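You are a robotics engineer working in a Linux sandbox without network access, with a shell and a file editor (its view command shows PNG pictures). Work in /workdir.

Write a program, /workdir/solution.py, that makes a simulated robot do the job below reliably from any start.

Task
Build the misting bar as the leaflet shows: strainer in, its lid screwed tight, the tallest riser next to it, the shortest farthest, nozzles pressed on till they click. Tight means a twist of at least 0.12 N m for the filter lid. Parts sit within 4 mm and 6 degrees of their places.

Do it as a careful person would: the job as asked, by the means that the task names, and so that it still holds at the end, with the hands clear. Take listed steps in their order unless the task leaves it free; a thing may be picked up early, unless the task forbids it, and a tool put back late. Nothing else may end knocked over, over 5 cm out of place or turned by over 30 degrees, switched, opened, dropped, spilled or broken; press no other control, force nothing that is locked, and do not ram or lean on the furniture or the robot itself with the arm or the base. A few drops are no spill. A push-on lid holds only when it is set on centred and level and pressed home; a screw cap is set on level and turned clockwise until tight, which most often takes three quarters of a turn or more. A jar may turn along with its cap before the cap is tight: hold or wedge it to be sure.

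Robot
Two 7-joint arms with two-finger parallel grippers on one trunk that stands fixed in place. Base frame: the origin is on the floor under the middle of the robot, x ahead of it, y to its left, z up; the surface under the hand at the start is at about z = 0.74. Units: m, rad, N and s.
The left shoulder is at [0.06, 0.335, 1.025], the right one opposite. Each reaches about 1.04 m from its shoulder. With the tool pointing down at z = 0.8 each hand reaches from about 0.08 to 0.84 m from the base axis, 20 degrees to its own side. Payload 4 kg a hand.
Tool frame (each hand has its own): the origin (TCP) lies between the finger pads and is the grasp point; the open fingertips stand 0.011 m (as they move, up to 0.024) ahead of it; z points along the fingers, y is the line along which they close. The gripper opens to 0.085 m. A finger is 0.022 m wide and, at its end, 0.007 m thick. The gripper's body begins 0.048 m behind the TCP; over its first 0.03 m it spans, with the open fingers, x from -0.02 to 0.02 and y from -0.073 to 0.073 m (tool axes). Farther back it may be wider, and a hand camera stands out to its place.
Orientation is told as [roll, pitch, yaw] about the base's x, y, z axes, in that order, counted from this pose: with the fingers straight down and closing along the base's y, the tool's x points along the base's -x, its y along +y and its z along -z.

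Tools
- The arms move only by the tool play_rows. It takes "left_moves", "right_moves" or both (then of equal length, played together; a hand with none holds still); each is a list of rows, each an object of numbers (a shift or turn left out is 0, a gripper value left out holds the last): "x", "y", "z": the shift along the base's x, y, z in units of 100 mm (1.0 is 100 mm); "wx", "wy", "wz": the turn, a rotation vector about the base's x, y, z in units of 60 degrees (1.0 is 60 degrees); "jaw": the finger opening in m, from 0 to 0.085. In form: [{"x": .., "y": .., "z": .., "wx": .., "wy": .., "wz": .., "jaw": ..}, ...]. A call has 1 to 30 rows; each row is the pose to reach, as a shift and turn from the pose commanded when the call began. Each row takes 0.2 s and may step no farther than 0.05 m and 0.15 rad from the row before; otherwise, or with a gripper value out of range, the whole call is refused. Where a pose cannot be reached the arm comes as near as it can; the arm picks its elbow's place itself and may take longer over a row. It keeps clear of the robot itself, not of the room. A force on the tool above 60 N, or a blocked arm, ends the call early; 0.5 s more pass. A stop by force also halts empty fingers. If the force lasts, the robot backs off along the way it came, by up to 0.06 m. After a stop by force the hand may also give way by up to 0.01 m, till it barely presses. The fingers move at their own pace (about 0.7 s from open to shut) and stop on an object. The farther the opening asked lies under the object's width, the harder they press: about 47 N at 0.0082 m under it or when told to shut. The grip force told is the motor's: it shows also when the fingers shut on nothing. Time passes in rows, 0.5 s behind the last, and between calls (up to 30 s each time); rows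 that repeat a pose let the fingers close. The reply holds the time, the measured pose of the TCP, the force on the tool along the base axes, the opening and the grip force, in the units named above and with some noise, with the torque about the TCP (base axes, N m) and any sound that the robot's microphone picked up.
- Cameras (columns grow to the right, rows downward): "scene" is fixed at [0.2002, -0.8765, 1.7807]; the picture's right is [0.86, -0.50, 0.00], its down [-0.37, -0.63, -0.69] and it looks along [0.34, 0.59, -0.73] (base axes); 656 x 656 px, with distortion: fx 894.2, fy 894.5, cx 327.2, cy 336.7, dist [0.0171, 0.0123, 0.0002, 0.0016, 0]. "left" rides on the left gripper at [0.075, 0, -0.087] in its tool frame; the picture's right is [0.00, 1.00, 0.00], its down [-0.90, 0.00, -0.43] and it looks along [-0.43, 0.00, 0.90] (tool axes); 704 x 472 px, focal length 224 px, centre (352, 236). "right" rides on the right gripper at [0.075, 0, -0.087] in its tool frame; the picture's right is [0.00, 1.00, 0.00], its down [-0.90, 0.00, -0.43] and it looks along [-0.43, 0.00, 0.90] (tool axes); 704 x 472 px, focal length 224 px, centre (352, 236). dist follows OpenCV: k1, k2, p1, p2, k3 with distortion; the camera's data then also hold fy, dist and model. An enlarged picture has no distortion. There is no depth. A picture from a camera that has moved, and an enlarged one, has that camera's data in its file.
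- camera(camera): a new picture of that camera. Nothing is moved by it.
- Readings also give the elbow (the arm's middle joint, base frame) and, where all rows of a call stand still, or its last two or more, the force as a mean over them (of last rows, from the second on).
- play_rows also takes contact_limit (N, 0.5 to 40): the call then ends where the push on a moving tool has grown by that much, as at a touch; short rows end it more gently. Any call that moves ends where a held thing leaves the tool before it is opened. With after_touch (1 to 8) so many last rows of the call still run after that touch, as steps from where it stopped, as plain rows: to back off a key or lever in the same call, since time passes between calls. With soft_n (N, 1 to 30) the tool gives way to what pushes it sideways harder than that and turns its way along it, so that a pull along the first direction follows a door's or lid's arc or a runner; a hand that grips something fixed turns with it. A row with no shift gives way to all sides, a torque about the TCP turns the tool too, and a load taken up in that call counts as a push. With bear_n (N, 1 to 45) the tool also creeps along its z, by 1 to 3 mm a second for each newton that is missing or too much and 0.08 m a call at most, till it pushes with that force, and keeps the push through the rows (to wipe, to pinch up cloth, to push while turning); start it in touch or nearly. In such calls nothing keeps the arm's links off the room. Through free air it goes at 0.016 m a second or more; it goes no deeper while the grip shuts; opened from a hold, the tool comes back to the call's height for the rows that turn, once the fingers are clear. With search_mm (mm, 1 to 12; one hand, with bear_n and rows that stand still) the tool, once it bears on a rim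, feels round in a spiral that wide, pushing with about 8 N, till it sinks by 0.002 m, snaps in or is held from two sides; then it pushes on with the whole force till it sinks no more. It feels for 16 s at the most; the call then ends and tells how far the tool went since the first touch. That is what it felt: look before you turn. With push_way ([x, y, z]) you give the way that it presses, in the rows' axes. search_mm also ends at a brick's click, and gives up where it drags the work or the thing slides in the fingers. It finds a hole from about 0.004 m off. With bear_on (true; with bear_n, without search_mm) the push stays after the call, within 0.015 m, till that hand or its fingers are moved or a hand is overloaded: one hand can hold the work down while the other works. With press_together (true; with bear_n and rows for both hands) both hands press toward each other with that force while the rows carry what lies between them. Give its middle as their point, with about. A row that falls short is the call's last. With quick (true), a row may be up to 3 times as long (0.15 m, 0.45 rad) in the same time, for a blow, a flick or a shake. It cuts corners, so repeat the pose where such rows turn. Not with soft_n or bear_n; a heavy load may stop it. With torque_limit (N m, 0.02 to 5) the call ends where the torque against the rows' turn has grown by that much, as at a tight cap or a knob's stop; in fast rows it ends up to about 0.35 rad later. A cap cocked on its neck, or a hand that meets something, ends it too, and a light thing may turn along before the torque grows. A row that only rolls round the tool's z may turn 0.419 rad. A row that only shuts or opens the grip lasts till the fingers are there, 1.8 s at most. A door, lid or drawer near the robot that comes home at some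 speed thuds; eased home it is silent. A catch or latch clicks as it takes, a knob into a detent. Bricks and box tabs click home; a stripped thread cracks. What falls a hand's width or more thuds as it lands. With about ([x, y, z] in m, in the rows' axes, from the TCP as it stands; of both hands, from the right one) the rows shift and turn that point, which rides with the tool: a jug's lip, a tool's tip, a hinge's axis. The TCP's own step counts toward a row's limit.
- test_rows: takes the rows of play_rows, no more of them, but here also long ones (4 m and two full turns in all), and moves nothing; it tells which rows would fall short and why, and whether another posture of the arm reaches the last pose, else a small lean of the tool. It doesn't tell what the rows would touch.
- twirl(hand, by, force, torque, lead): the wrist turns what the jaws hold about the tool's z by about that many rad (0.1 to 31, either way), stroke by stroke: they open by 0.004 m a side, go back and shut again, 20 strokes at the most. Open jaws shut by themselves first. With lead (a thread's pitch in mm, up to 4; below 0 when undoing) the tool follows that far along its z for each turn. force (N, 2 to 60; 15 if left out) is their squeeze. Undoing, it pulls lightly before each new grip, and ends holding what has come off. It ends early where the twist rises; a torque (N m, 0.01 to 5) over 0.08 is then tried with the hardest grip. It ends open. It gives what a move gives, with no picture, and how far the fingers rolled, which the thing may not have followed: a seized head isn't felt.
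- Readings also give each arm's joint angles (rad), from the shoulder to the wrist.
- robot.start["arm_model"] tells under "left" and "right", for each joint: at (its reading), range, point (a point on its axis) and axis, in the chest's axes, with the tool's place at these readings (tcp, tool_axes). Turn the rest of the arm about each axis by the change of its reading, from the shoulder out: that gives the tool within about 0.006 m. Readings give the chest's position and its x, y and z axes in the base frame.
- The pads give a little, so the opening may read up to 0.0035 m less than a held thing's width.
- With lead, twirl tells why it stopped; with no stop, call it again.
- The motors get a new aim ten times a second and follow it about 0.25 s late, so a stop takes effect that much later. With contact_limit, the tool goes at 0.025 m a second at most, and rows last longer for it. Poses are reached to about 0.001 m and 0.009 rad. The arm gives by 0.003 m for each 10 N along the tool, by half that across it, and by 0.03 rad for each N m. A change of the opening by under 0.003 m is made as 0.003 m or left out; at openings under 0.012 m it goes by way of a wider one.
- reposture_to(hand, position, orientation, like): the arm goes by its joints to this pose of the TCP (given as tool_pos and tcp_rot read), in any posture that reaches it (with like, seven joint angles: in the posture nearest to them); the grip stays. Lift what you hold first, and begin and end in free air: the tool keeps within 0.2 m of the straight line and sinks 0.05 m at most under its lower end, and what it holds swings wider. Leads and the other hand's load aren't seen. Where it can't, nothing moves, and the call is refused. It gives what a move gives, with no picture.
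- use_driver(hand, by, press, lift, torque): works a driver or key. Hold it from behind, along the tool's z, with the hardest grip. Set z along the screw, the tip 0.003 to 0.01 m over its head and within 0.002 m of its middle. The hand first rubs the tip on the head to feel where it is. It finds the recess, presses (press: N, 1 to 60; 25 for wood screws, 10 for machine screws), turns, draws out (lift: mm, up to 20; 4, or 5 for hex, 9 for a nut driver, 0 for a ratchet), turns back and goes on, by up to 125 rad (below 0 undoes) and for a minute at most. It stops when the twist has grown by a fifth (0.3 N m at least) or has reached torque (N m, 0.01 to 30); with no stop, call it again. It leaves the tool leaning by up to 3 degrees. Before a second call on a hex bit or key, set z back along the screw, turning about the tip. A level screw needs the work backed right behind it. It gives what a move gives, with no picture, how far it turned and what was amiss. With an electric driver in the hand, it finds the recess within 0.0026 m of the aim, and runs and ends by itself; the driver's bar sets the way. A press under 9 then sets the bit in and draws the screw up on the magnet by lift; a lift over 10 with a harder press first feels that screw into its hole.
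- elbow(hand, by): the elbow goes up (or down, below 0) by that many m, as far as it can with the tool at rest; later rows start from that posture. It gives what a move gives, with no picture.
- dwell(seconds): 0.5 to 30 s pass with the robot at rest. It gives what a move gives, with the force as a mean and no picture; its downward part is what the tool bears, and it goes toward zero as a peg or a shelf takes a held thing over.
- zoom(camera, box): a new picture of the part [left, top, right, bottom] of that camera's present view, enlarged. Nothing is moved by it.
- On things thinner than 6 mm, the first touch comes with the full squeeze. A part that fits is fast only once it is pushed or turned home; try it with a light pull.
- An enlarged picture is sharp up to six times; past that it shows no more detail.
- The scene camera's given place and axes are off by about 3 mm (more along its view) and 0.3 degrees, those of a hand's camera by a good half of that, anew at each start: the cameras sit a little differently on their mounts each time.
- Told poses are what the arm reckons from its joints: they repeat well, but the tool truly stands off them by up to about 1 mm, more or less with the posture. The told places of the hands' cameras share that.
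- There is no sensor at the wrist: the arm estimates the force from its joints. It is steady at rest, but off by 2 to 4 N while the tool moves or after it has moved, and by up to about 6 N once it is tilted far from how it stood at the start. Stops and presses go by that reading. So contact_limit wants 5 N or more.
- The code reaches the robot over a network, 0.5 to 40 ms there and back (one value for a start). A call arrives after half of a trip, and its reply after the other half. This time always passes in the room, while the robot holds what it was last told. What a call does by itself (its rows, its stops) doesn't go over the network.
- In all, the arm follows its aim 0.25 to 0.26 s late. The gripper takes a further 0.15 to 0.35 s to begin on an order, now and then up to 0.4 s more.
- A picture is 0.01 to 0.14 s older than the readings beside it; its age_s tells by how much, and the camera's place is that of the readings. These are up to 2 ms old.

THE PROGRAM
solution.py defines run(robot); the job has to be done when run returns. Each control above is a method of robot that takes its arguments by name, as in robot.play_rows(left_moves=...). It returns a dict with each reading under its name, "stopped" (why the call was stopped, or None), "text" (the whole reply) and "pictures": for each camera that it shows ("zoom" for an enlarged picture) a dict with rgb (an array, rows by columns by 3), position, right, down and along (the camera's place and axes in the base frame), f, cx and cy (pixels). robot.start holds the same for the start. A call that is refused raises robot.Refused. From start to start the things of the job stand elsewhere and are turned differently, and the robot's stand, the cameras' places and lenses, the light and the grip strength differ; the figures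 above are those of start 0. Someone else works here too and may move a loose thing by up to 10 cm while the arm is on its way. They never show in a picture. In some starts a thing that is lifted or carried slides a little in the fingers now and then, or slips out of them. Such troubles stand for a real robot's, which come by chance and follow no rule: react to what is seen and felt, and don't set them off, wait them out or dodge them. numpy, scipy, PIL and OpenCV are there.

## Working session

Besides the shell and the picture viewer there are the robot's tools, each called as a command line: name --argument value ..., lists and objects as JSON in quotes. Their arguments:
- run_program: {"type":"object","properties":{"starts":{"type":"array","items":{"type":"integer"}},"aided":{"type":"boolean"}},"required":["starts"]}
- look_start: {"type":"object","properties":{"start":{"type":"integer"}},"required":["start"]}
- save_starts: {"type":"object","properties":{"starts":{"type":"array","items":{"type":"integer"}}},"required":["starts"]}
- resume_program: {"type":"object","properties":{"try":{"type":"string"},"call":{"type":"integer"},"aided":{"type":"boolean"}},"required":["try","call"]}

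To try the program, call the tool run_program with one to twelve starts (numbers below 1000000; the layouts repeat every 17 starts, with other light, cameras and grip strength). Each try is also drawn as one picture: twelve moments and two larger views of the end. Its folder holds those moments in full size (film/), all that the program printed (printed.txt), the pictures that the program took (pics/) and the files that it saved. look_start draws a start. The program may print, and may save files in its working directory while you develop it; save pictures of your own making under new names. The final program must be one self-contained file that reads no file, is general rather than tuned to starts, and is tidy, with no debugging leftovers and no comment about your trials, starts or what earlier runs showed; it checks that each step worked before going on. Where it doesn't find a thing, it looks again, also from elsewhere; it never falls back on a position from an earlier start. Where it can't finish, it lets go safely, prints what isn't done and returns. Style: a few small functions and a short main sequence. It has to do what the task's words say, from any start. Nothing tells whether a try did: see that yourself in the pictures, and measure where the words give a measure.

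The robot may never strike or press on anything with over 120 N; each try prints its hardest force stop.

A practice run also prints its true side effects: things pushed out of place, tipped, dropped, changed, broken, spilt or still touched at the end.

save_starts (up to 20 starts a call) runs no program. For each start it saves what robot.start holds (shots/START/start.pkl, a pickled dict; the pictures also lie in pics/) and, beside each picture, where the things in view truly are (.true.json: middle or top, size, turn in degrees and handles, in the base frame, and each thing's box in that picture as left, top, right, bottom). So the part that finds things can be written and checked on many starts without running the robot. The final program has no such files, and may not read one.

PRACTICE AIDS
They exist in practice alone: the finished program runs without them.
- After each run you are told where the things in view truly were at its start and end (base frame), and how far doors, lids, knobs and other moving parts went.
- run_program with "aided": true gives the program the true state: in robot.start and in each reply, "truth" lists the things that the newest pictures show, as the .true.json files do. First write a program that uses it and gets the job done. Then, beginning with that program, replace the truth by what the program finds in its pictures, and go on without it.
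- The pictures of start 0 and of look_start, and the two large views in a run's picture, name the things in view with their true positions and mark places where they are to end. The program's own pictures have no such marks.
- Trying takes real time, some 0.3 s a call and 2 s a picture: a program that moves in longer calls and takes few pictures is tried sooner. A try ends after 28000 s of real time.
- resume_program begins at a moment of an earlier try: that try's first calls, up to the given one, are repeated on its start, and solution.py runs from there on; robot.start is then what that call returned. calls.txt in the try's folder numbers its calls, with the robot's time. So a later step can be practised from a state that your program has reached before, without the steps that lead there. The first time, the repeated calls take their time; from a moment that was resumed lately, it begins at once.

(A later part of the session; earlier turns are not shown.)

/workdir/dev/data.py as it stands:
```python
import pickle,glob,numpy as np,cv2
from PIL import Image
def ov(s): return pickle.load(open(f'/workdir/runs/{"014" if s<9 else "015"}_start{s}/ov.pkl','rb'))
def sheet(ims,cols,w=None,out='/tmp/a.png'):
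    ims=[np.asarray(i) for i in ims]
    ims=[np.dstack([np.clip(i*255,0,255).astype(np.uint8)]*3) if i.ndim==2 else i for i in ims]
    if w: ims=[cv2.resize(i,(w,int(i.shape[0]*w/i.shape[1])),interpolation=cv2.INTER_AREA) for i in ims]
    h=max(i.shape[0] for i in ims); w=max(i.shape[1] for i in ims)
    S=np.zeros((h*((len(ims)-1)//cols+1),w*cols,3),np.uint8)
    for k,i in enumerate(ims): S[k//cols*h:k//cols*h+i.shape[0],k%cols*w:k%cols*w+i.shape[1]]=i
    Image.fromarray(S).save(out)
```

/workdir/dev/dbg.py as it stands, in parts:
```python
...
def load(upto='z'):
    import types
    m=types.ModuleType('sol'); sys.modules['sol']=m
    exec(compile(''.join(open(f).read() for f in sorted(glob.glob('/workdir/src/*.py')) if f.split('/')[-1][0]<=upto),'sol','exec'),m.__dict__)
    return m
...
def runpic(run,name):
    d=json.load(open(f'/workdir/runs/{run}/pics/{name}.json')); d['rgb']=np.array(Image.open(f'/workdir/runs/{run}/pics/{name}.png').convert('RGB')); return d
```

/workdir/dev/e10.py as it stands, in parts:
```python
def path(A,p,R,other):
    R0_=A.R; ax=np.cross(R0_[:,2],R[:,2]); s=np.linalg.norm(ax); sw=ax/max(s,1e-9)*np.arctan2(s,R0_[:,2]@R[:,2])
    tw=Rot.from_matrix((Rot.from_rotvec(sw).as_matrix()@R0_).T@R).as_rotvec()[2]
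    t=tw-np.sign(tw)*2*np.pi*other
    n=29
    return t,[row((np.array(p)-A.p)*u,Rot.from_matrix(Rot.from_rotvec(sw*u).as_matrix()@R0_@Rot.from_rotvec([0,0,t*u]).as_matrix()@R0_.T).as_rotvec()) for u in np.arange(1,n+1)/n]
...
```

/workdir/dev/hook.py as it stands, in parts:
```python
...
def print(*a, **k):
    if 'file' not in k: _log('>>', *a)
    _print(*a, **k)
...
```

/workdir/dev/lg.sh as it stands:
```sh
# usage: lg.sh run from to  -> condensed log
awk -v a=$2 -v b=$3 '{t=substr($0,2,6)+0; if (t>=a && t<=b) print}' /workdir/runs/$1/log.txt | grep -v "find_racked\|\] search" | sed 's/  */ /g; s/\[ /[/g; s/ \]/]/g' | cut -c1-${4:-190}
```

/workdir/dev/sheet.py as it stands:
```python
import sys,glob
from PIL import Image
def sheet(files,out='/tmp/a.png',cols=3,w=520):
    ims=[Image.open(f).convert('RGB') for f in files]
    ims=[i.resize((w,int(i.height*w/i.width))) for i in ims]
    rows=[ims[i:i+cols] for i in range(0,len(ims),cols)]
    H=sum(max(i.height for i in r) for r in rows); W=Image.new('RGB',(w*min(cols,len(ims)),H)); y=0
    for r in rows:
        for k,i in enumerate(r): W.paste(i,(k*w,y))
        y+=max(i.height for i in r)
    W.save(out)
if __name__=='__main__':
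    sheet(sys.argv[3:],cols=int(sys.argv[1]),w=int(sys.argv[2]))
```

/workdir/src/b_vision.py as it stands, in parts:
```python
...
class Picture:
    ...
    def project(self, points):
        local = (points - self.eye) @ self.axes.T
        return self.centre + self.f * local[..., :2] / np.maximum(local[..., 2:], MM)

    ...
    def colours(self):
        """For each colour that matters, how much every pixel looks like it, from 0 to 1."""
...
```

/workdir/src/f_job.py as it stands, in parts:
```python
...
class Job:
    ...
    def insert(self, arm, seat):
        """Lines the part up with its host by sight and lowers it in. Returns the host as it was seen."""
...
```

```bash
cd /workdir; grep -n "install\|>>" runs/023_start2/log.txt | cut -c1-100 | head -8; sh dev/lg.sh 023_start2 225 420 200
```

```text
4:[  17.0] install strainer in the bowl
24:[  57.1] install lid on the bowl
54:[ 244.4] install tall riser in its port
90:[ 374.8] >> Trying again: the tall riser does not go in
96:[ 396.7] install tall riser in its port
155:[ 487.7] >> Trying again: no hand can get at the tall riser
158:[ 525.1] install tall riser in its port
217:[ 615.1] >> Trying again: no hand can get at the tall riser
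[242.3] act twirl the twist at the wrist rose to the torque asked for left p [680.1 193.5 847.7] q 0.22 0.94 -0.00 1.00 0.02 1.19 0.15 F [-0.5 1.2 -0.2] gap 75.2 gf 0.0 elb [394. 261. 1272.] 3.159 
[244.4] fit#30 tighten filter lid 0.57 foot [683.7 193.5 813.9] tilt 0.0 err [2.7 -0.5 1.7] tilt 0
[244.4] install tall riser in its port
[256.5] fit#34 look_at nozzle 0.76 foot [668.7 -140.4 761.9] tilt 90.0 err [5. 0.1 -0.1] tilt 90
[256.5] fit#35 look_at nozzle 0.73 foot [704.5 -153.5 761.9] tilt 90.0 err [5.4 0.2 -0.1] tilt 90
[256.5] fit#36 look_at nozzle 0.70 foot [784. -174. 761.9] tilt 90.0 err [5.4 0.7 -1.1] tilt 86
[265.0] fit#37 look_again tall riser 0.81 foot [683.3 -116.5 759.3] tilt 0.1 err [2.2 0.5 3.3] tilt 0
[268.9] feel short 1.1 lat [-1. -0.5] F [1.8 -0.7 -0.1] 
[272.0] took True right p [673.8 -119.9 923.4] q 0.37 0.63 0.09 1.49 -0.12 0.59 0.13 F [0.2 -0.6 -2.3] gap 14.8 gf 39.8 elb [292. -245. 1365.] opening 30.9 tool tilt 25 beta 25
[275.1] fit#38 measure_held tall riser 0.78 foot [636.7 76.1 846.4] tilt 0.6 err [2.1 0.8 2.4] tilt 0
[275.1] presented heading 40 right p [628.2 70.5 976.1] q 0.61 0.68 0.03 1.20 -0.08 0.82 0.14 F [1.4 -0.5 -1.8] gap 14.8 gf 39.6 elb [280. -183. 1352.]
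[275.1] fit#39 insert port 0.81 foot [683. 114.2 792.1] tilt 0.1 
[278.0] fit#40 insert port 0.51 foot [683.9 115.1 785.2] tilt 0.1 
[278.0] fit#41 measure_held tall riser 0.80 foot [682.7 114.2 850.5] tilt 0.1 err [2.7 1.1 2.5] tilt 0
[286.8] lowered depth 17.4 lat [-0. 0.1] F [0.3 -0.3 3.3] k 1.000
[289.8] pushed [676.9 109.9 921.4] F [-1.8 -2. 11.5] from -1.1 click False 0.0/7 0.0/9 0.0/11 0.0/13
[293.1] fit#42 measure_held tall riser 0.81 foot [683.4 114.4 844.5] tilt 0.7 err [2.1 1. 2.5] tilt 1
[303.0] lowered depth 16.9 lat [-0.4 -0.] F [-0.3 -3.1 5.9] k 1.000
[305.9] pushed [678.3 109.9 921.3] F [-1.5 -3.7 13.5] from 0.4 click False 0.0/8 0.0/10 0.0/11 0.0/13
[309.0] fit#43 measure_held tall riser 0.80 foot [681.1 112.1 841.1] tilt 1.8 err [1.6 0.7 2.] tilt 2
[318.4] lowered depth 17.7 lat [1.1 0.6] F [0.1 -1.5 4.6] k 1.000
[322.1] pushed [676.5 109. 921.2] F [-1.7 -3.1 14.6] from 0.4 click False 0.0/6 0.0/9 0.0/10 -0.3/12 -0.1/14
[325.4] fit#44 insert port 0.56 foot [683.6 114.9 786.8] tilt 0.1 
[325.4] fit#45 measure_held tall riser 0.82 foot [681.9 115.1 843.9] tilt 0.6 err [1.6 1. 2.9] tilt 1
[334.8] lowered depth 18.2 lat [0.6 -0.6] F [-0.3 -2.2 4.8] k 1.000
[337.7] pushed [676.2 109.7 921.] F [-1.7 -3.4 12.2] from -0.2 click False 0.0/7 0.0/9 0.0/11 0.0/12
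[341.1] fit#46 measure_held tall riser 0.83 foot [681.9 113.3 845.3] tilt 1.1 err [2.1 1. 2.3] tilt 1
[350.1] lowered depth 17.9 lat [0.5 1.3] F [-0.9 -1.8 5.7] k 1.000
[353.1] pushed [677.1 109. 920.7] F [-2.2 -2.4 12.8] from 0.2 click False 0.0/8 0.0/9 0.2/11 0.3/13
[356.3] fit#47 measure_held tall riser 0.88 foot [679.6 111.7 845.] tilt 2.3 err [0.8 -0.4 4.] tilt 1
[364.1] lowered depth -6.5 lat [1. 1.1] F [-0.7 -2.4 5.3] k 1.000
[366.2] fit#48 insert port 0.81 foot [683.1 114.2 791.8] tilt 0.1 
[366.2] fit#49 measure_held tall riser 0.90 foot [684.4 116.7 844.2] tilt 0.8 err [2.4 0.6 3.2] tilt 1
[373.7] lowered depth 0.2 lat [-0.6 0.9] F [-0.3 -2.2 5.4] k 1.000
[374.8] >> Trying again: the tall riser does not go in
[374.8] set_down right
[386.2] feel short 0.2 lat [-0.2 0.1] F [1.3 -0.5 0.7] 
[387.4] act play_rows None right p [463.1 -322.3 859.] q 0.15 0.47 0.18 1.93 -0.12 0.75 -0.01 F [1.4 -0.3 0.4] gap 25.6 gf 0.0 elb [250. -307. 1399.] : thud
[389.1] confirm lid on the bowl
[396.7] sits lid on the bowl True 0.65 [683. 195.2 813.] err [2.2 1. 0.8] tilt 0
[396.7] install tall riser in its port
[405.9] fit#53 find_fallen tall riser 0.38 foot [725.6 -47. 748.8] tilt 78.8 err [267.9 344.5 14.6] tilt 90
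[405.9] fit#54 find_fallen tall riser 0.40 foot [720.7 115.2 763.] tilt 95.0 err [269.6 507.9 8.8] tilt 90
[405.9] fit#55 find_fallen tall riser 0.37 foot [649.6 -47.5 749.] tilt 79.3 err [194.9 344.2 14.2] tilt 90
[405.9] fit#56 find_fallen tall riser 0.36 foot [647.4 113.1 764.5] tilt 93.2 err [194.5 506. 12.5] tilt 90
[405.9] fit#57 look_at nozzle 0.73 foot [668.5 -140.3 761.9] tilt 90.0 err [3.8 0.2 -0.1] tilt 90
[405.9] fit#58 look_at nozzle 0.75 foot [704.3 -153.3 761.9] tilt 90.0 err [4.2 0.4 -0.1] tilt 90
[405.9] fit#59 look_at nozzle 0.68 foot [783.9 -173.9 761.9] tilt 90.0 err [5.2 0.9 -1.1] tilt 86
[418.4] fit#62 find_fallen tall riser 0.35 foot [738. -103.5 779.8] tilt 91.5 err [308.8 151.6 30.] tilt 90
[418.4] fit#63 find_fallen tall riser 0.32 foot [788. -230.5 770.8] tilt 94.4 err [308.8 157.3 17.4] tilt 90
[418.4] fit#64 find_fallen tall riser 0.35 foot [645.5 91.8 766.5] tilt 94.7 err [193.1 343.1 12.7] tilt 90
[418.4] fit#65 find_fallen tall riser 0.23 foot [762.9 -165.7 752.7] tilt 91.6 err [334.2 89.6 2.8] tilt 90
[418.4] fit#66 look_at nozzle 0.27 foot [784.4 -174.1 752.] tilt 0.0 err [13.4 -11.1 3.] tilt 86
[418.4] fit#67 look_at nozzle 0.34 foot [660.3 -141.8 773.6] tilt 134.0 err [0.2 2.1 1.9] tilt 90
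[418.4] fit#68 look_at nozzle 0.43 foot [701.3 -153.9 761.9] tilt 90.0 err [1.2 -0.2 -0.1] tilt 90
```

```bash
cd /workdir && sh dev/lg.sh 023_start2 420 490 170 | grep -v "look_at" | awk '$6>0.44 || $2!~/fit/' | head -20; echo ======; grep -n ">>" runs/023_start14/log.txt | head -1; sh dev/lg.sh 023_start14 255 330 170 | grep -v look_at; grep "find_racked" runs/023_start14/log.txt | sed 's/  */ /g' | cut -c1-150 | head -12
```

```text
[487.7] fit#102 find_fallen tall riser 0.46 foot [649.1 111.1 760.7] tilt 87.7 err [194.4 504. 15.5] tilt 90
[487.7] >> Trying again: no hand can get at the tall riser
[487.7] confirm lid on the bowl
======
72:[ 280.7] >> Trying again: the tall riser is no longer where it was
[264.6] fit#40 find_fallen tall riser 0.53 foot [694.5 -164.4 783.5] tilt 96.7 err [71.8 -71.5 -51.8] tilt 6
[264.6] fit#41 find_fallen tall riser 0.49 foot [636.5 -164.6 783.6] tilt 92.2 err [9.6 -72.8 -46.1] tilt 6
[264.6] fit#42 find_fallen tall riser 0.39 foot [597.8 55.9 773.9] tilt 99.2 err [-40. 288. -64.4] tilt 6
[264.6] fit#43 find_fallen tall riser 0.34 foot [669.9 -47.4 767.2] tilt 94.9 err [33.5 185.3 -65.8] tilt 6
[280.7] fit#47 look_again tall riser 0.36 foot [697.2 -160.6 787.] tilt 101.7 err [77.5 -65.9 -54.5] tilt 6
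[280.7] >> Trying again: the tall riser is no longer where it was
[280.7] confirm lid on the bowl
[291.3] sits lid on the bowl True 0.55 [633.2 143.8 813.8] err [1.4 -0.5 1.6] tilt 0
[291.3] install tall riser in its port
[299.1] fit#51 find_fallen tall riser 0.43 foot [670.5 67.7 758.] tilt 90.5 err [33.5 300.7 -69.6] tilt 6
[299.1] fit#52 find_fallen tall riser 0.39 foot [596.5 -96.6 752.2] tilt 84.9 err [-40.5 136.1 -68.6] tilt 6
[299.1] fit#53 find_fallen tall riser 0.38 foot [596.3 67.5 764.1] tilt 92.7 err [-40.9 300.4 -66.3] tilt 6
[299.1] fit#54 find_fallen tall riser 0.38 foot [670.5 -99.3 758.3] tilt 88.1 err [32.9 133.7 -66.3] tilt 6
[312.4] fit#60 find_fallen tall riser 0.53 foot [695.4 -168.2 780.] tilt 96.0 err [72.5 -75.4 -54.5] tilt 6
[312.4] fit#61 find_fallen tall riser 0.43 foot [657.9 -323.5 764.8] tilt 91.1 err [10.6 -91.2 -63.6] tilt 6
[312.4] fit#62 find_fallen tall riser 0.39 foot [598. 58.3 777.1] tilt 101.7 err [-40. 289.8 -64.3] tilt 6
[312.4] fit#63 find_fallen tall riser 0.34 foot [670.2 -48.5 766.1] tilt 95.2 err [33.9 184.2 -67.3] tilt 6
[327.5] fit#67 look_again tall riser 0.36 foot [699.5 -170.1 784.4] tilt 100.6 err [78.4 -76.1 -55.7] tilt 6
[327.5] >> Trying again: the tall riser is no longer where it was
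[327.5] confirm lid on the bowl
[ 22.6] fit#1 find_racked short riser 0.80 foot [ 572.7 -168.2 756.6] tilt 0.0 err [ 2.7 -1.2 0.6] tilt 0
[ 22.6] fit#2 find_racked medium riser 0.77 foot [ 692.7 -167.9 756.5] tilt 0.0 err [ 2.8 -0.8 0.5] tilt 0
[ 76.8] fit#15 find_racked short riser 0.82 foot [ 572.7 -168.3 756.6] tilt 0.0 err [ 2.7 -1.3 0.6] tilt 0
[ 76.8] fit#16 find_racked medium riser 0.78 foot [ 692.8 -167.8 756.5] tilt 0.0 err [ 2.8 -0.8 0.5] tilt 0
[ 250.7] fit#29 find_racked short riser 0.78 foot [ 572.8 -163.5 756.7] tilt 0.1 err [-0.1 3.5 0.7] tilt 0
[ 250.7] fit#30 find_racked medium riser 0.73 foot [ 693. -163.8 757.4] tilt 0.1 err [1. 2.2 1.4] tilt 0
[ 264.6] fit#38 find_racked short riser 0.81 foot [ 575.2 -167.6 756.6] tilt 0.0 err [ 2.3 -0.6 0.6] tilt 0
[ 264.6] fit#39 find_racked medium riser 0.81 foot [ 695. -166.6 756.7] tilt 0.1 err [ 3.1 -0.6 0.7] tilt 0
[ 299.1] fit#49 find_racked short riser 0.80 foot [ 573. -163.5 757.2] tilt 0.0 err [0. 3.5 1.2] tilt 0
[ 299.1] fit#50 find_racked medium riser 0.75 foot [ 693. -163.7 757.5] tilt 0.0 err [1. 2.2 1.5] tilt 0
[ 312.4] fit#58 find_racked short riser 0.82 foot [ 575.4 -167.5 756.9] tilt 0.0 err [ 2.4 -0.4 0.9] tilt 0
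[ 312.4] fit#59 find_racked medium riser 0.81 foot [ 694.9 -166.6 756.8] tilt 0.1 err [ 3.1 -0.6 0.8] tilt 0
```

```bash
cd /workdir && sh dev/lg.sh 023_start8 440 620 190 | cut -c1-190 | tail -42
```

```text
[478.4] fit#74 look_at nozzle 0.66 foot [667.6 -253.6 761.9] tilt 90.0 err [0.6 -0.6 -0.1] tilt 90
[482.5] feel short 1.2 lat [-0.2 -0.9] F [-1. 2.2 -2.2] 
[485.3] took True right p [681.6 -257.4 815.4] q 0.01 0.98 -0.23 1.07 0.22 1.12 1.41 F [-1.3 2.4 -2.2] gap 27.5 gf 41.5 elb [408. -331. 1262.] opening 44.0 tool tilt 0 beta 123
[485.3] set_down right
[493.0] feel short 0.5 lat [0.2 -0.1] F [-0.7 0.9 -1.5] 
[501.1] fit#75 look_at nozzle 0.67 foot [480.4 -134.8 749.9] tilt 90.0 err [-2.1 0.6 -0.1] tilt 90
[501.1] fit#76 look_at nozzle 0.73 foot [897.4 -220.1 749.9] tilt 90.0 err [-2.3 1.9 -1.1] tilt 90
[508.8] fit#77 look_at nozzle 0.72 foot [481.1 -135.1 749.9] tilt 90.0 err [-1.4 0.4 -0.1] tilt 90
[512.8] feel short 0.4 lat [0.3 -0.2] F [-0.4 2. -2.8] 
[515.6] took True right p [490.2 -137.2 804.7] q 0.53 0.68 0.17 1.75 -0.16 0.73 -0.53 F [-0.6 1.1 -1.3] gap 20.5 gf 40.3 elb [293. -200. 1350.] opening 35.9 tool tilt 0 beta 90
[525.4] fit#78 measure_held nozzle 0.83 foot [598.1 50.8 936.6] tilt 0.5 err [-1. 0.8 -0.4] tilt 0
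[525.4] presented heading 0 right p [580.6 50.4 944.6] q 1.76 1.42 1.16 1.91 -1.30 -0.45 -0.23 F [-5.1 6.6 -1.9] gap 20.5 gf 41.3 elb [-9. 81. 1084.]
[525.4] fit#79 insert medium riser 0.73 foot [680.4 -50.2 788.6] tilt 0.1 err [-0.6 0.9 -0.4] tilt 0
[527.2] fit#80 insert medium riser 0.70 foot [681.5 -50.8 787.7] tilt 0.1 err [0.5 0.3 -1.3] tilt 0
[527.2] fit#81 measure_held nozzle 0.86 foot [681. -49.8 935.7] tilt 1.3 err [-0.7 0.2 -0.3] tilt 2
[533.0] lowered depth -0.8 lat [0.1 -0.1] F [-5.5 6.5 2.4] k 1.000
[534.8] fit#82 measure_held nozzle 0.86 foot [681.6 -51.2 934.8] tilt 0.4 err [-1.4 -0.1 -0.2] tilt 0
[540.9] lowered depth 4.1 lat [0.7 -0.9] F [-4.8 4.6 1.9] k 1.010
[548.7] act play_rows None right p [665.8 -50.4 896.1] q 1.41 1.48 0.98 1.93 -0.93 -0.81 -0.63 F [-3.4 3.1 20.8] gap 20.5 gf 40.8 elb [135. 83. 1058.] : snap
[548.7] pushed [665.8 -50.4 896.1] F [-3.4 3.1 20.8] from -2.9 click True 0.5/9 1.3/12 2.0/13 2.5/14 2.4/16 3.1/17 3.2/19 3.7/22 3.9/24 4.1/26 7.9/24
[552.6] sits nozzle on the medium riser True 0.76 [678.4 -51. 889.1] err [-2.3 -0.1 0.] tilt 4
[552.6] install nozzle on the short riser
[561.5] fit#84 look_at nozzle 0.71 foot [897.2 -220.2 749.9] tilt 90.0 err [-2.5 1.9 -1.1] tilt 90
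[561.5] >> Trying again: no hand can get at the nozzle
[561.5] confirm nozzle on the medium riser
[561.5] sits nozzle on the medium riser True 0.69 [677.7 -52.4 891.7] err [-3. -1.6 2.7] tilt 4
[561.5] confirm nozzle on the tall riser
[561.5] sits nozzle on the tall riser True 0.79 [677.8 11. 922.2] err [-3.7 -3.1 3.2] tilt 1
[561.5] confirm short riser in its port
[561.5] sits short riser in its port True 0.71 [679.5 -114.8 789.] err [-2.6 1.1 -0.] tilt 0
[561.5] confirm lid on the bowl
[588.0] sits lid on the bowl True 0.59 [681.7 95.6 813.7] err [0.9 1.5 1.5] tilt 0
[588.0] install nozzle on the short riser
[595.7] fit#89 look_at nozzle 0.75 foot [897.3 -220.5 749.9] tilt 90.0 err [-2.4 1.6 -1.1] tilt 90
[595.7] >> Trying again: no hand can get at the nozzle
[595.7] confirm nozzle on the medium riser
[595.7] sits nozzle on the medium riser True 0.70 [677.6 -52.4 891.6] err [-3.1 -1.6 2.5] tilt 4
[595.7] confirm nozzle on the tall riser
[595.7] sits nozzle on the tall riser True 0.79 [677.8 11. 922.2] err [-3.7 -3.2 3.2] tilt 1
[595.7] confirm short riser in its port
[595.7] sits short riser in its port True 0.72 [679.4 -115. 789.1] err [-2.7 0.9 0.1] tilt 0
[595.7] confirm lid on the bowl
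```

```bash
cd /workdir && sh dev/lg.sh 023_start11 350 560 210 | grep -v find_fallen | tail -62
```

```text
[354.5] fit#55 look_at nozzle 0.63 foot [746.7 -340.7 749.9] tilt 90.0 err [0.7 1. -0.1] tilt 90
[354.5] fit#56 look_at nozzle 0.73 foot [620.4 -367. 749.9] tilt 90.0 err [-0.4 0.7 -1.1] tilt 90
[354.5] fit#57 look_at nozzle 0.79 foot [649. -263. 761.9] tilt 90.0 err [0.2 2.1 -0.1] tilt 90
[362.9] fit#58 look_at nozzle 0.76 foot [621.7 -369. 757.] tilt 90.0 err [1.1 -1.3 6.] tilt 90
[367.0] feel short 1.0 lat [0.2 0.8] F [-1.4 1.1 0.3] 
[370.1] took True right p [626.2 -374.5 810.9] q 0.19 0.87 0.50 1.39 -0.46 0.99 -0.52 F [0.3 1.5 -0.4] gap 19.9 gf 42.9 elb [379. -274. 1293.] opening 35.9 tool tilt 0 beta 90
[383.2] fit#59 measure_held nozzle 0.75 foot [589.2 103.3 965.2] tilt 0.8 err [-5.9 0.4 1.2] tilt 0
[383.2] presented heading 10 right p [570.1 98.5 973.9] q 0.83 0.98 -0.36 1.91 2.34 1.61 -2.74 F [-2.3 3.8 0.1] gap 19.5 gf 42.5 elb [301. -77. 1259.]
[383.2] fit#60 insert tall riser 0.74 foot [676. 15.3 789.8] tilt 0.2 err [-5.1 1.1 0.8] tilt 0
[385.4] fit#61 insert tall riser 0.73 foot [676.7 15.3 789.4] tilt 0.3 err [-4.5 0.9 0.4] tilt 0
[385.4] fit#62 measure_held nozzle 0.75 foot [675.2 15.4 967.] tilt 0.8 err [-5.8 0.2 1.] tilt 1
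[391.2] lowered depth -0.9 lat [1.5 0.2] F [-2.8 2.4 5.5] k 1.000
[393.1] fit#63 measure_held nozzle 0.74 foot [675.9 14.8 965.3] tilt 0.9 err [-6.1 0.6 1.3] tilt 1
[398.7] lowered depth 4.4 lat [0.4 -0.4] F [-3.1 2.1 3.5] k 1.011
[408.8] act play_rows None right p [658.8 10.3 927.8] q 0.59 1.10 -0.24 1.93 2.63 1.61 -2.90 F [-2.8 1.3 23.] gap 19.5 gf 42.7 elb [373. -126. 1218.] : snap
[408.8] pushed [658.8 10.3 927.8] F [-2.8 1.3 23.] from -0.8 click True 0.2/6 0.4/8 0.8/9 2.0/11 2.3/12 2.5/15 2.8/15 3.2/16 4.0/18 4.4/19 5.2/21 5.3/22 5.4/25 8.6/24
[412.1] sits nozzle on the tall riser True 0.78 [674. 14.1 920.9] err [-6.9 0.8 0.9] tilt 4
[412.1] install nozzle on the medium riser
[421.8] fit#65 look_at nozzle 0.66 foot [746.8 -340.5 749.9] tilt 90.0 err [0.8 1.2 -0.1] tilt 90
[421.8] fit#66 look_at nozzle 0.80 foot [649.2 -262.9 761.9] tilt 90.0 err [0.4 2.2 -0.1] tilt 90
[431.8] fit#67 look_at nozzle 0.73 foot [647.1 -267.2 768.3] tilt 90.0 err [-1.8 -2. 6.3] tilt 90
[435.8] feel short 1.2 lat [-0.4 1.] F [-1.2 2.2 0.2] 
[438.9] took True right p [640. -270.8 821.4] q -0.03 0.88 -0.25 1.28 0.23 1.02 -2.73 F [-1.4 1.7 -2.6] gap 20.4 gf 43.0 elb [382. -344. 1295.] opening 35.9 tool tilt 0 beta 90
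[438.9] unreachable right [672.7 -61.8 901.5] 6, 27, 28, 29, 30 (row 8: joint 7 at its end (1 is at the shoulder); short by 0.004 m and 0.087 rad; another posture of the arm reaches the last pose)
[449.5] elbow right p [698.7 -187.6 943.5] q -0.93 1.80 -1.52 1.79 1.16 0.01 0.64 F [-1. 3.2 -2.] gap 20.4 gf 42.5 elb [298. -666. 935.]
[449.5] fit#68 measure_held nozzle 0.77 foot [709.2 -171.4 934.] tilt 1.0 err [-4.8 -2.7 2.] tilt 0
[449.5] presented heading 50 right p [698.7 -187.6 943.5] q -0.93 1.80 -1.52 1.79 1.16 0.01 0.64 F [-1. 3.2 -2.] gap 20.4 gf 42.5 elb [298. -666. 935.]
[449.5] fit#69 insert medium riser 0.80 foot [676. -53.3 790.4] tilt 0.1 err [-5. -2.4 1.4] tilt 0
[451.6] fit#70 insert medium riser 0.66 foot [676.2 -51.6 789.6] tilt 0.1 err [-4.7 -0.7 0.6] tilt 0
[451.6] fit#71 measure_held nozzle 0.80 foot [676.2 -53.7 936.9] tilt 0.7 err [-4.6 -2.7 1.9] tilt 1
[457.3] lowered depth -0.8 lat [1.1 0.6] F [-2.5 4.3 4.5] k 1.000
[459.2] fit#72 measure_held nozzle 0.75 foot [676.3 -51.7 936.5] tilt 1.0 err [-5.5 -2.7 1.5] tilt 1
[466.3] lowered depth 4.9 lat [0.5 -0.2] F [-3. 4.1 5.4] k 1.009
[474.2] pushed [667.2 -69.5 900.9] F [-5.2 3.2 28.2] from -0.9 click False 0.2/9 1.2/11 1.5/13 1.9/14 2.8/16 3.9/17 4.2/20 4.7/23 4.8/24 5.1/26 5.5/29
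[475.1] >> Trying again: the nozzle has slipped out
[475.1] confirm nozzle on the tall riser
[476.5] act play_rows stopped in row 4 (right hand): the held thing left the tool; the commanded pose is now the measured one right p [666.6 -69.2 925.7] q -0.59 1.31 -1.09 1.95 0.62 -0.50 0.73 F [-3.9 3.6 -1.6
[476.5] >> Trying again: the right arm stopped: stopped in row 4 (right hand): the held thing left the tool; the commanded pose is now the measured one
[476.5] confirm nozzle on the tall riser
[484.7] sits nozzle on the tall riser True 0.66 [682.5 17.4 921.5] err [0.9 4.6 1.5] tilt 3
[484.7] confirm short riser in its port
[484.7] sits short riser in its port True 0.71 [683.2 -113.8 790.9] err [0.2 2.2 1.9] tilt 0
[484.7] confirm medium riser in its port
[484.7] sits medium riser in its port False 0.39 [683.3 -47.3 790.2] err [1. 3.6 1.2] tilt 0
[495.3] sits medium riser in its port False 0.33 [684.4 -51.9 788.7] err [1.9 -0.8 -0.3] tilt 0
[495.3] confirm lid on the bowl
[495.3] sits lid on the bowl True 0.60 [682.4 94. 812.2] err [1.6 -0.1 0.] tilt 0
[495.3] install medium riser in its port
[504.1] fit#82 look_at nozzle 0.65 foot [746.2 -340.6 749.9] tilt 90.0 err [0.2 1.1 -0.1] tilt 90
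[504.1] fit#83 look_at nozzle 0.27 foot [735.3 64.3 779.7] tilt 172.3 err [52.9 52.5 -168.1] tilt 3
[504.1] fit#84 look_at nozzle 0.24 foot [746.5 97.9 752.] tilt 0.0 err [65.5 84.9 -168.] tilt 3
[504.1] fit#85 look_at nozzle 0.23 foot [747. 97.9 752.] tilt 0.0 err [66. 84.9 -168.] tilt 3
[515.8] fit#90 look_at nozzle 0.32 foot [749.5 -233.8 752.] tilt 0.0 err [17.5 109.2 16.] tilt 90
[515.8] fit#91 look_at nozzle 0.14 foot [730.5 -215.8 752.] tilt 0.0 err [-1.5 127.2 16.] tilt 90
[515.8] fit#92 look_at nozzle 0.25 foot [719.7 -202.8 774.1] tilt 135.8 err [-3.6 135.9 14.1] tilt 90
[526.2] fit#97 look_at nozzle 0.65 foot [746.9 -339. 749.9] tilt 90.0 err [0.9 2.6 -0.1] tilt 90
[526.2] fit#98 look_at nozzle 0.38 foot [708.9 155.3 768.4] tilt 114.5 err [39.1 148.4 -171.4] tilt 3
[548.3] fit#107 look_at nozzle 0.72 foot [745.8 -342.4 749.9] tilt 90.0 err [-0.2 -0.7 -0.1] tilt 90
[548.3] fit#108 look_at nozzle 0.29 foot [694.8 -27.5 761.2] tilt 66.9 err [19.9 22.7 -143.4] tilt 29
[548.3] fit#109 look_at nozzle 0.26 foot [712.6 -17.5 752.] tilt 0.0 err [25.6 28.5 -144.] tilt 29
[548.3] fit#110 look_at nozzle 0.27 foot [716. -20.8 752.] tilt 0.0 err [29. 25.2 -144.] tilt 29
```

```bash
cd /workdir && grep "act play_rows" runs/023_start11/log.txt | sed -n 2p | sed 's/  */ /g' | cut -c120-330; grep -n "^.* 47[3-7]\.[0-9] s" runs/023_start11/calls.txt; sh dev/lg.sh 023_start8 395 478 230 | grep -v "fit#.*insert\|sits" | tail -22; ls runs/023_start8/film runs/023_start11/film | head -30 | tr '\n' ' '
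```

```text
red one right p [666.6 -69.2 925.7] q -0.59 1.31 -1.09 1.95 0.62 -0.50 0.73 F [-3.9 3.6 -1.6] gap 0.0 gf 34.6 elb [ 391. -564. 1138.] 
318:318 473.5 s play_rows
319:319 474.2 s play_rows
320:320 475.1 s play_rows
321:321 475.1 s test_rows
322:322 475.3 s test_rows
323:323 476.5 s play_rows
324:324 476.7 s test_rows
[403.0] act play_rows None right p [666. 11.2 925.3] q 0.53 1.12 -0.33 1.91 2.67 1.62 -2.82 F [-4.8 4.9 18.3] gap 20.5 gf 41.2 elb [388. -144. 1211.] : snap
[403.0] pushed [666. 11.2 925.3] F [-4.8 4.9 18.3] from -2.4 click True 0.2/7 0.7/10 1.7/9 2.0/11 2.5/14 3.0/16 3.1/16 3.5/19 3.9/20 4.1/20 4.6/24 8.1/21
[406.5] install nozzle on the medium riser
[415.7] fit#65 look_at nozzle 0.69 foot [665.4 -252. 761.9] tilt 90.0 err [-1.6 0.9 -0.1] tilt 90
[415.7] fit#66 look_at nozzle 0.70 foot [742.9 -309.2 761.9] tilt 90.0 err [-2.4 0.8 -1.1] tilt 86
[425.4] fit#67 look_at nozzle 0.70 foot [743. -309.3 761.9] tilt 90.0 err [-2.2 0.8 -1.1] tilt 86
[429.4] feel short 0.8 lat [0.1 0.3] F [-1.4 2.6 -2.6] 
[432.2] took True right p [748.8 -313.2 815.3] q -0.17 1.15 -0.70 0.85 0.77 1.25 -1.07 F [-2.7 1.8 -2.3] gap 20.9 gf 41.5 elb [436. -401. 1200.] opening 35.8 tool tilt 7 beta 97
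[434.6] act play_rows stopped in row 8 (right hand): the held thing left the tool; the commanded pose is now the measured one right p [716. -243.7 920.3] q -0.07 1.01 -0.75 0.82 0.72 1.45 -1.01 F [-0.4 1.6 0.4] gap 0.0 gf 32.5 elb
[434.6] >> Trying again: the right arm stopped: stopped in row 8 (right hand): the held thing left the tool; the commanded pose is now the measured one
[434.6] confirm nozzle on the tall riser
[437.8] act play_rows None right p [549.9 -260.2 1050.] q -0.55 0.48 -1.10 1.53 0.58 1.19 -0.63 F [-1.4 2. -2.9] gap 0.0 gf 31.7 elb [216. -435. 1401.] 
[439.3] confirm short riser in its port
[439.3] confirm medium riser in its port
[439.3] confirm lid on the bowl
[452.0] act reposture_to None right p [380.3 -420. 1050.] q 0.03 -0.12 0.35 1.99 -0.05 1.02 0.34 F [-2.9 1.7 -1.6] gap 85.1 gf 0.0 elb [13. -337. 1443.] 
[457.2] install nozzle on the medium riser
[465.0] fit#72 look_at nozzle 0.69 foot [665.4 -251.9 761.9] tilt 90.0 err [-1.6 0.9 -0.1] tilt 90
[465.0] fit#73 look_at nozzle 0.69 foot [897.4 -220.6 749.9] tilt 90.0 err [-2.3 1.5 -1.1] tilt 90
runs/023_start11/film: 00_0s.png 01_30s.png 02_56s.png 03_96s.png 04_192s.png 05_261s.png 06_324s.png 07_403s.png 08_497s.png 09_678s.png 10_839s.png 11_1009s.png  runs/023_start8/film: 00_0s.png 01_28s.png 02_56s.png 03_83s.png 04_107s.png 05_220s.png 06_259s.png 07_321s.png 08_401s.png 09_502s.png 10_622s.png 11_759s.png 
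```

```bash
cd /workdir && ls runs/023_start8/pics | grep -v zoom | grep png | tail -12 | tr '\n' ' '; python3 - <<'EOF'
import glob,sys
sys.path.insert(0,'dev')
from sheet import sheet
r=sorted(glob.glob('runs/023_start8/pics/*_right.png'))[-1]
sheet([r,'runs/023_start8/film/11_759s.png'],cols=2,w=640)
EOF
```

```text
477_right.png 483_left.png 490_right.png 492_right.png 494_right.png 496_right.png 502_left.png 509_right.png 511_right.png 513_right.png 515_right.png 521_left.png 
```

View /tmp/a.png

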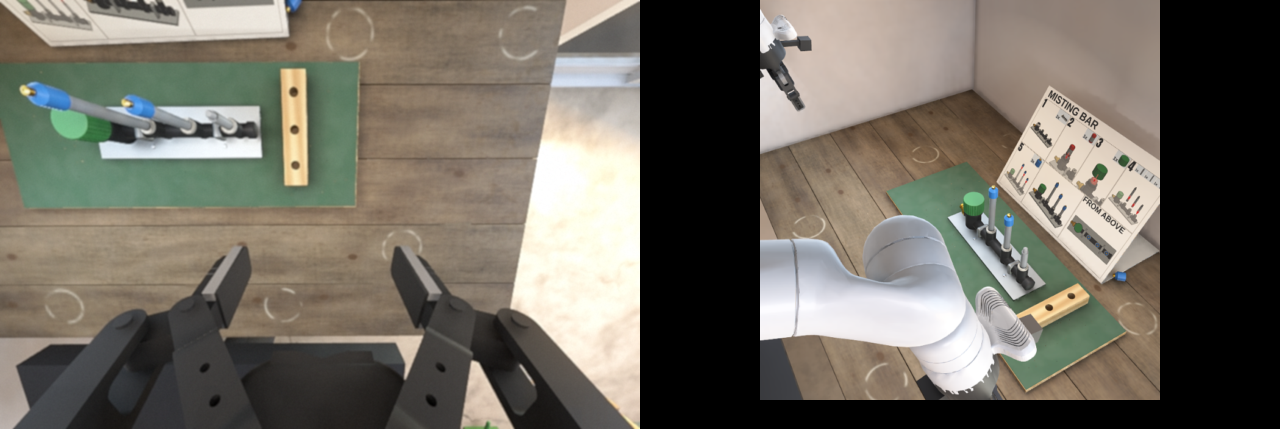

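```bash
cd /workdir && cat > dev/t_fall.py <<'EOF'
import sys; sys.path.insert(0,'/workdir/dev')
from dbg import *
S=load('e')
run='023_start2'
N=[f.split('/')[-1][:-5] for f in sorted(glob.glob(f'/workdir/runs/{run}/pics/*_right.json'))]
seen=[];ims=[]
for n in N:
    if int(n[:3])<225: continue
    d=runpic(run,n); k=tuple(np.round(d['position'],2))
    if k in seen: continue
    seen.append(k); p=S.Picture(d); u=p.project(np.array([.453,-.322,.748])); print(n,k,u)
    crop=lambda im: cv2.resize(cv2.getRectSubPix(im,(240,160),(float(u[0]),float(u[1]))),(360,240))
    ims+=[cv2.resize(d['rgb'],(360,240)),crop(d['rgb']),crop(p.colours['grey'].astype(np.float32))]
sheet(ims[:12],3)
EOF
python3 dev/t_fall.py
```

```text
271_right (np.float64(0.6), np.float64(-0.26), np.float64(1.15)) [383.782 273.17 ]
302_right (np.float64(0.63), np.float64(-0.42), np.float64(1.15)) [300.839 288.899]
332_right (np.float64(0.65), np.float64(-0.08), np.float64(1.15)) [475.962 298.402]
367_right (np.float64(0.43), np.float64(-0.3), np.float64(1.15)) [363.881 181.212]
```

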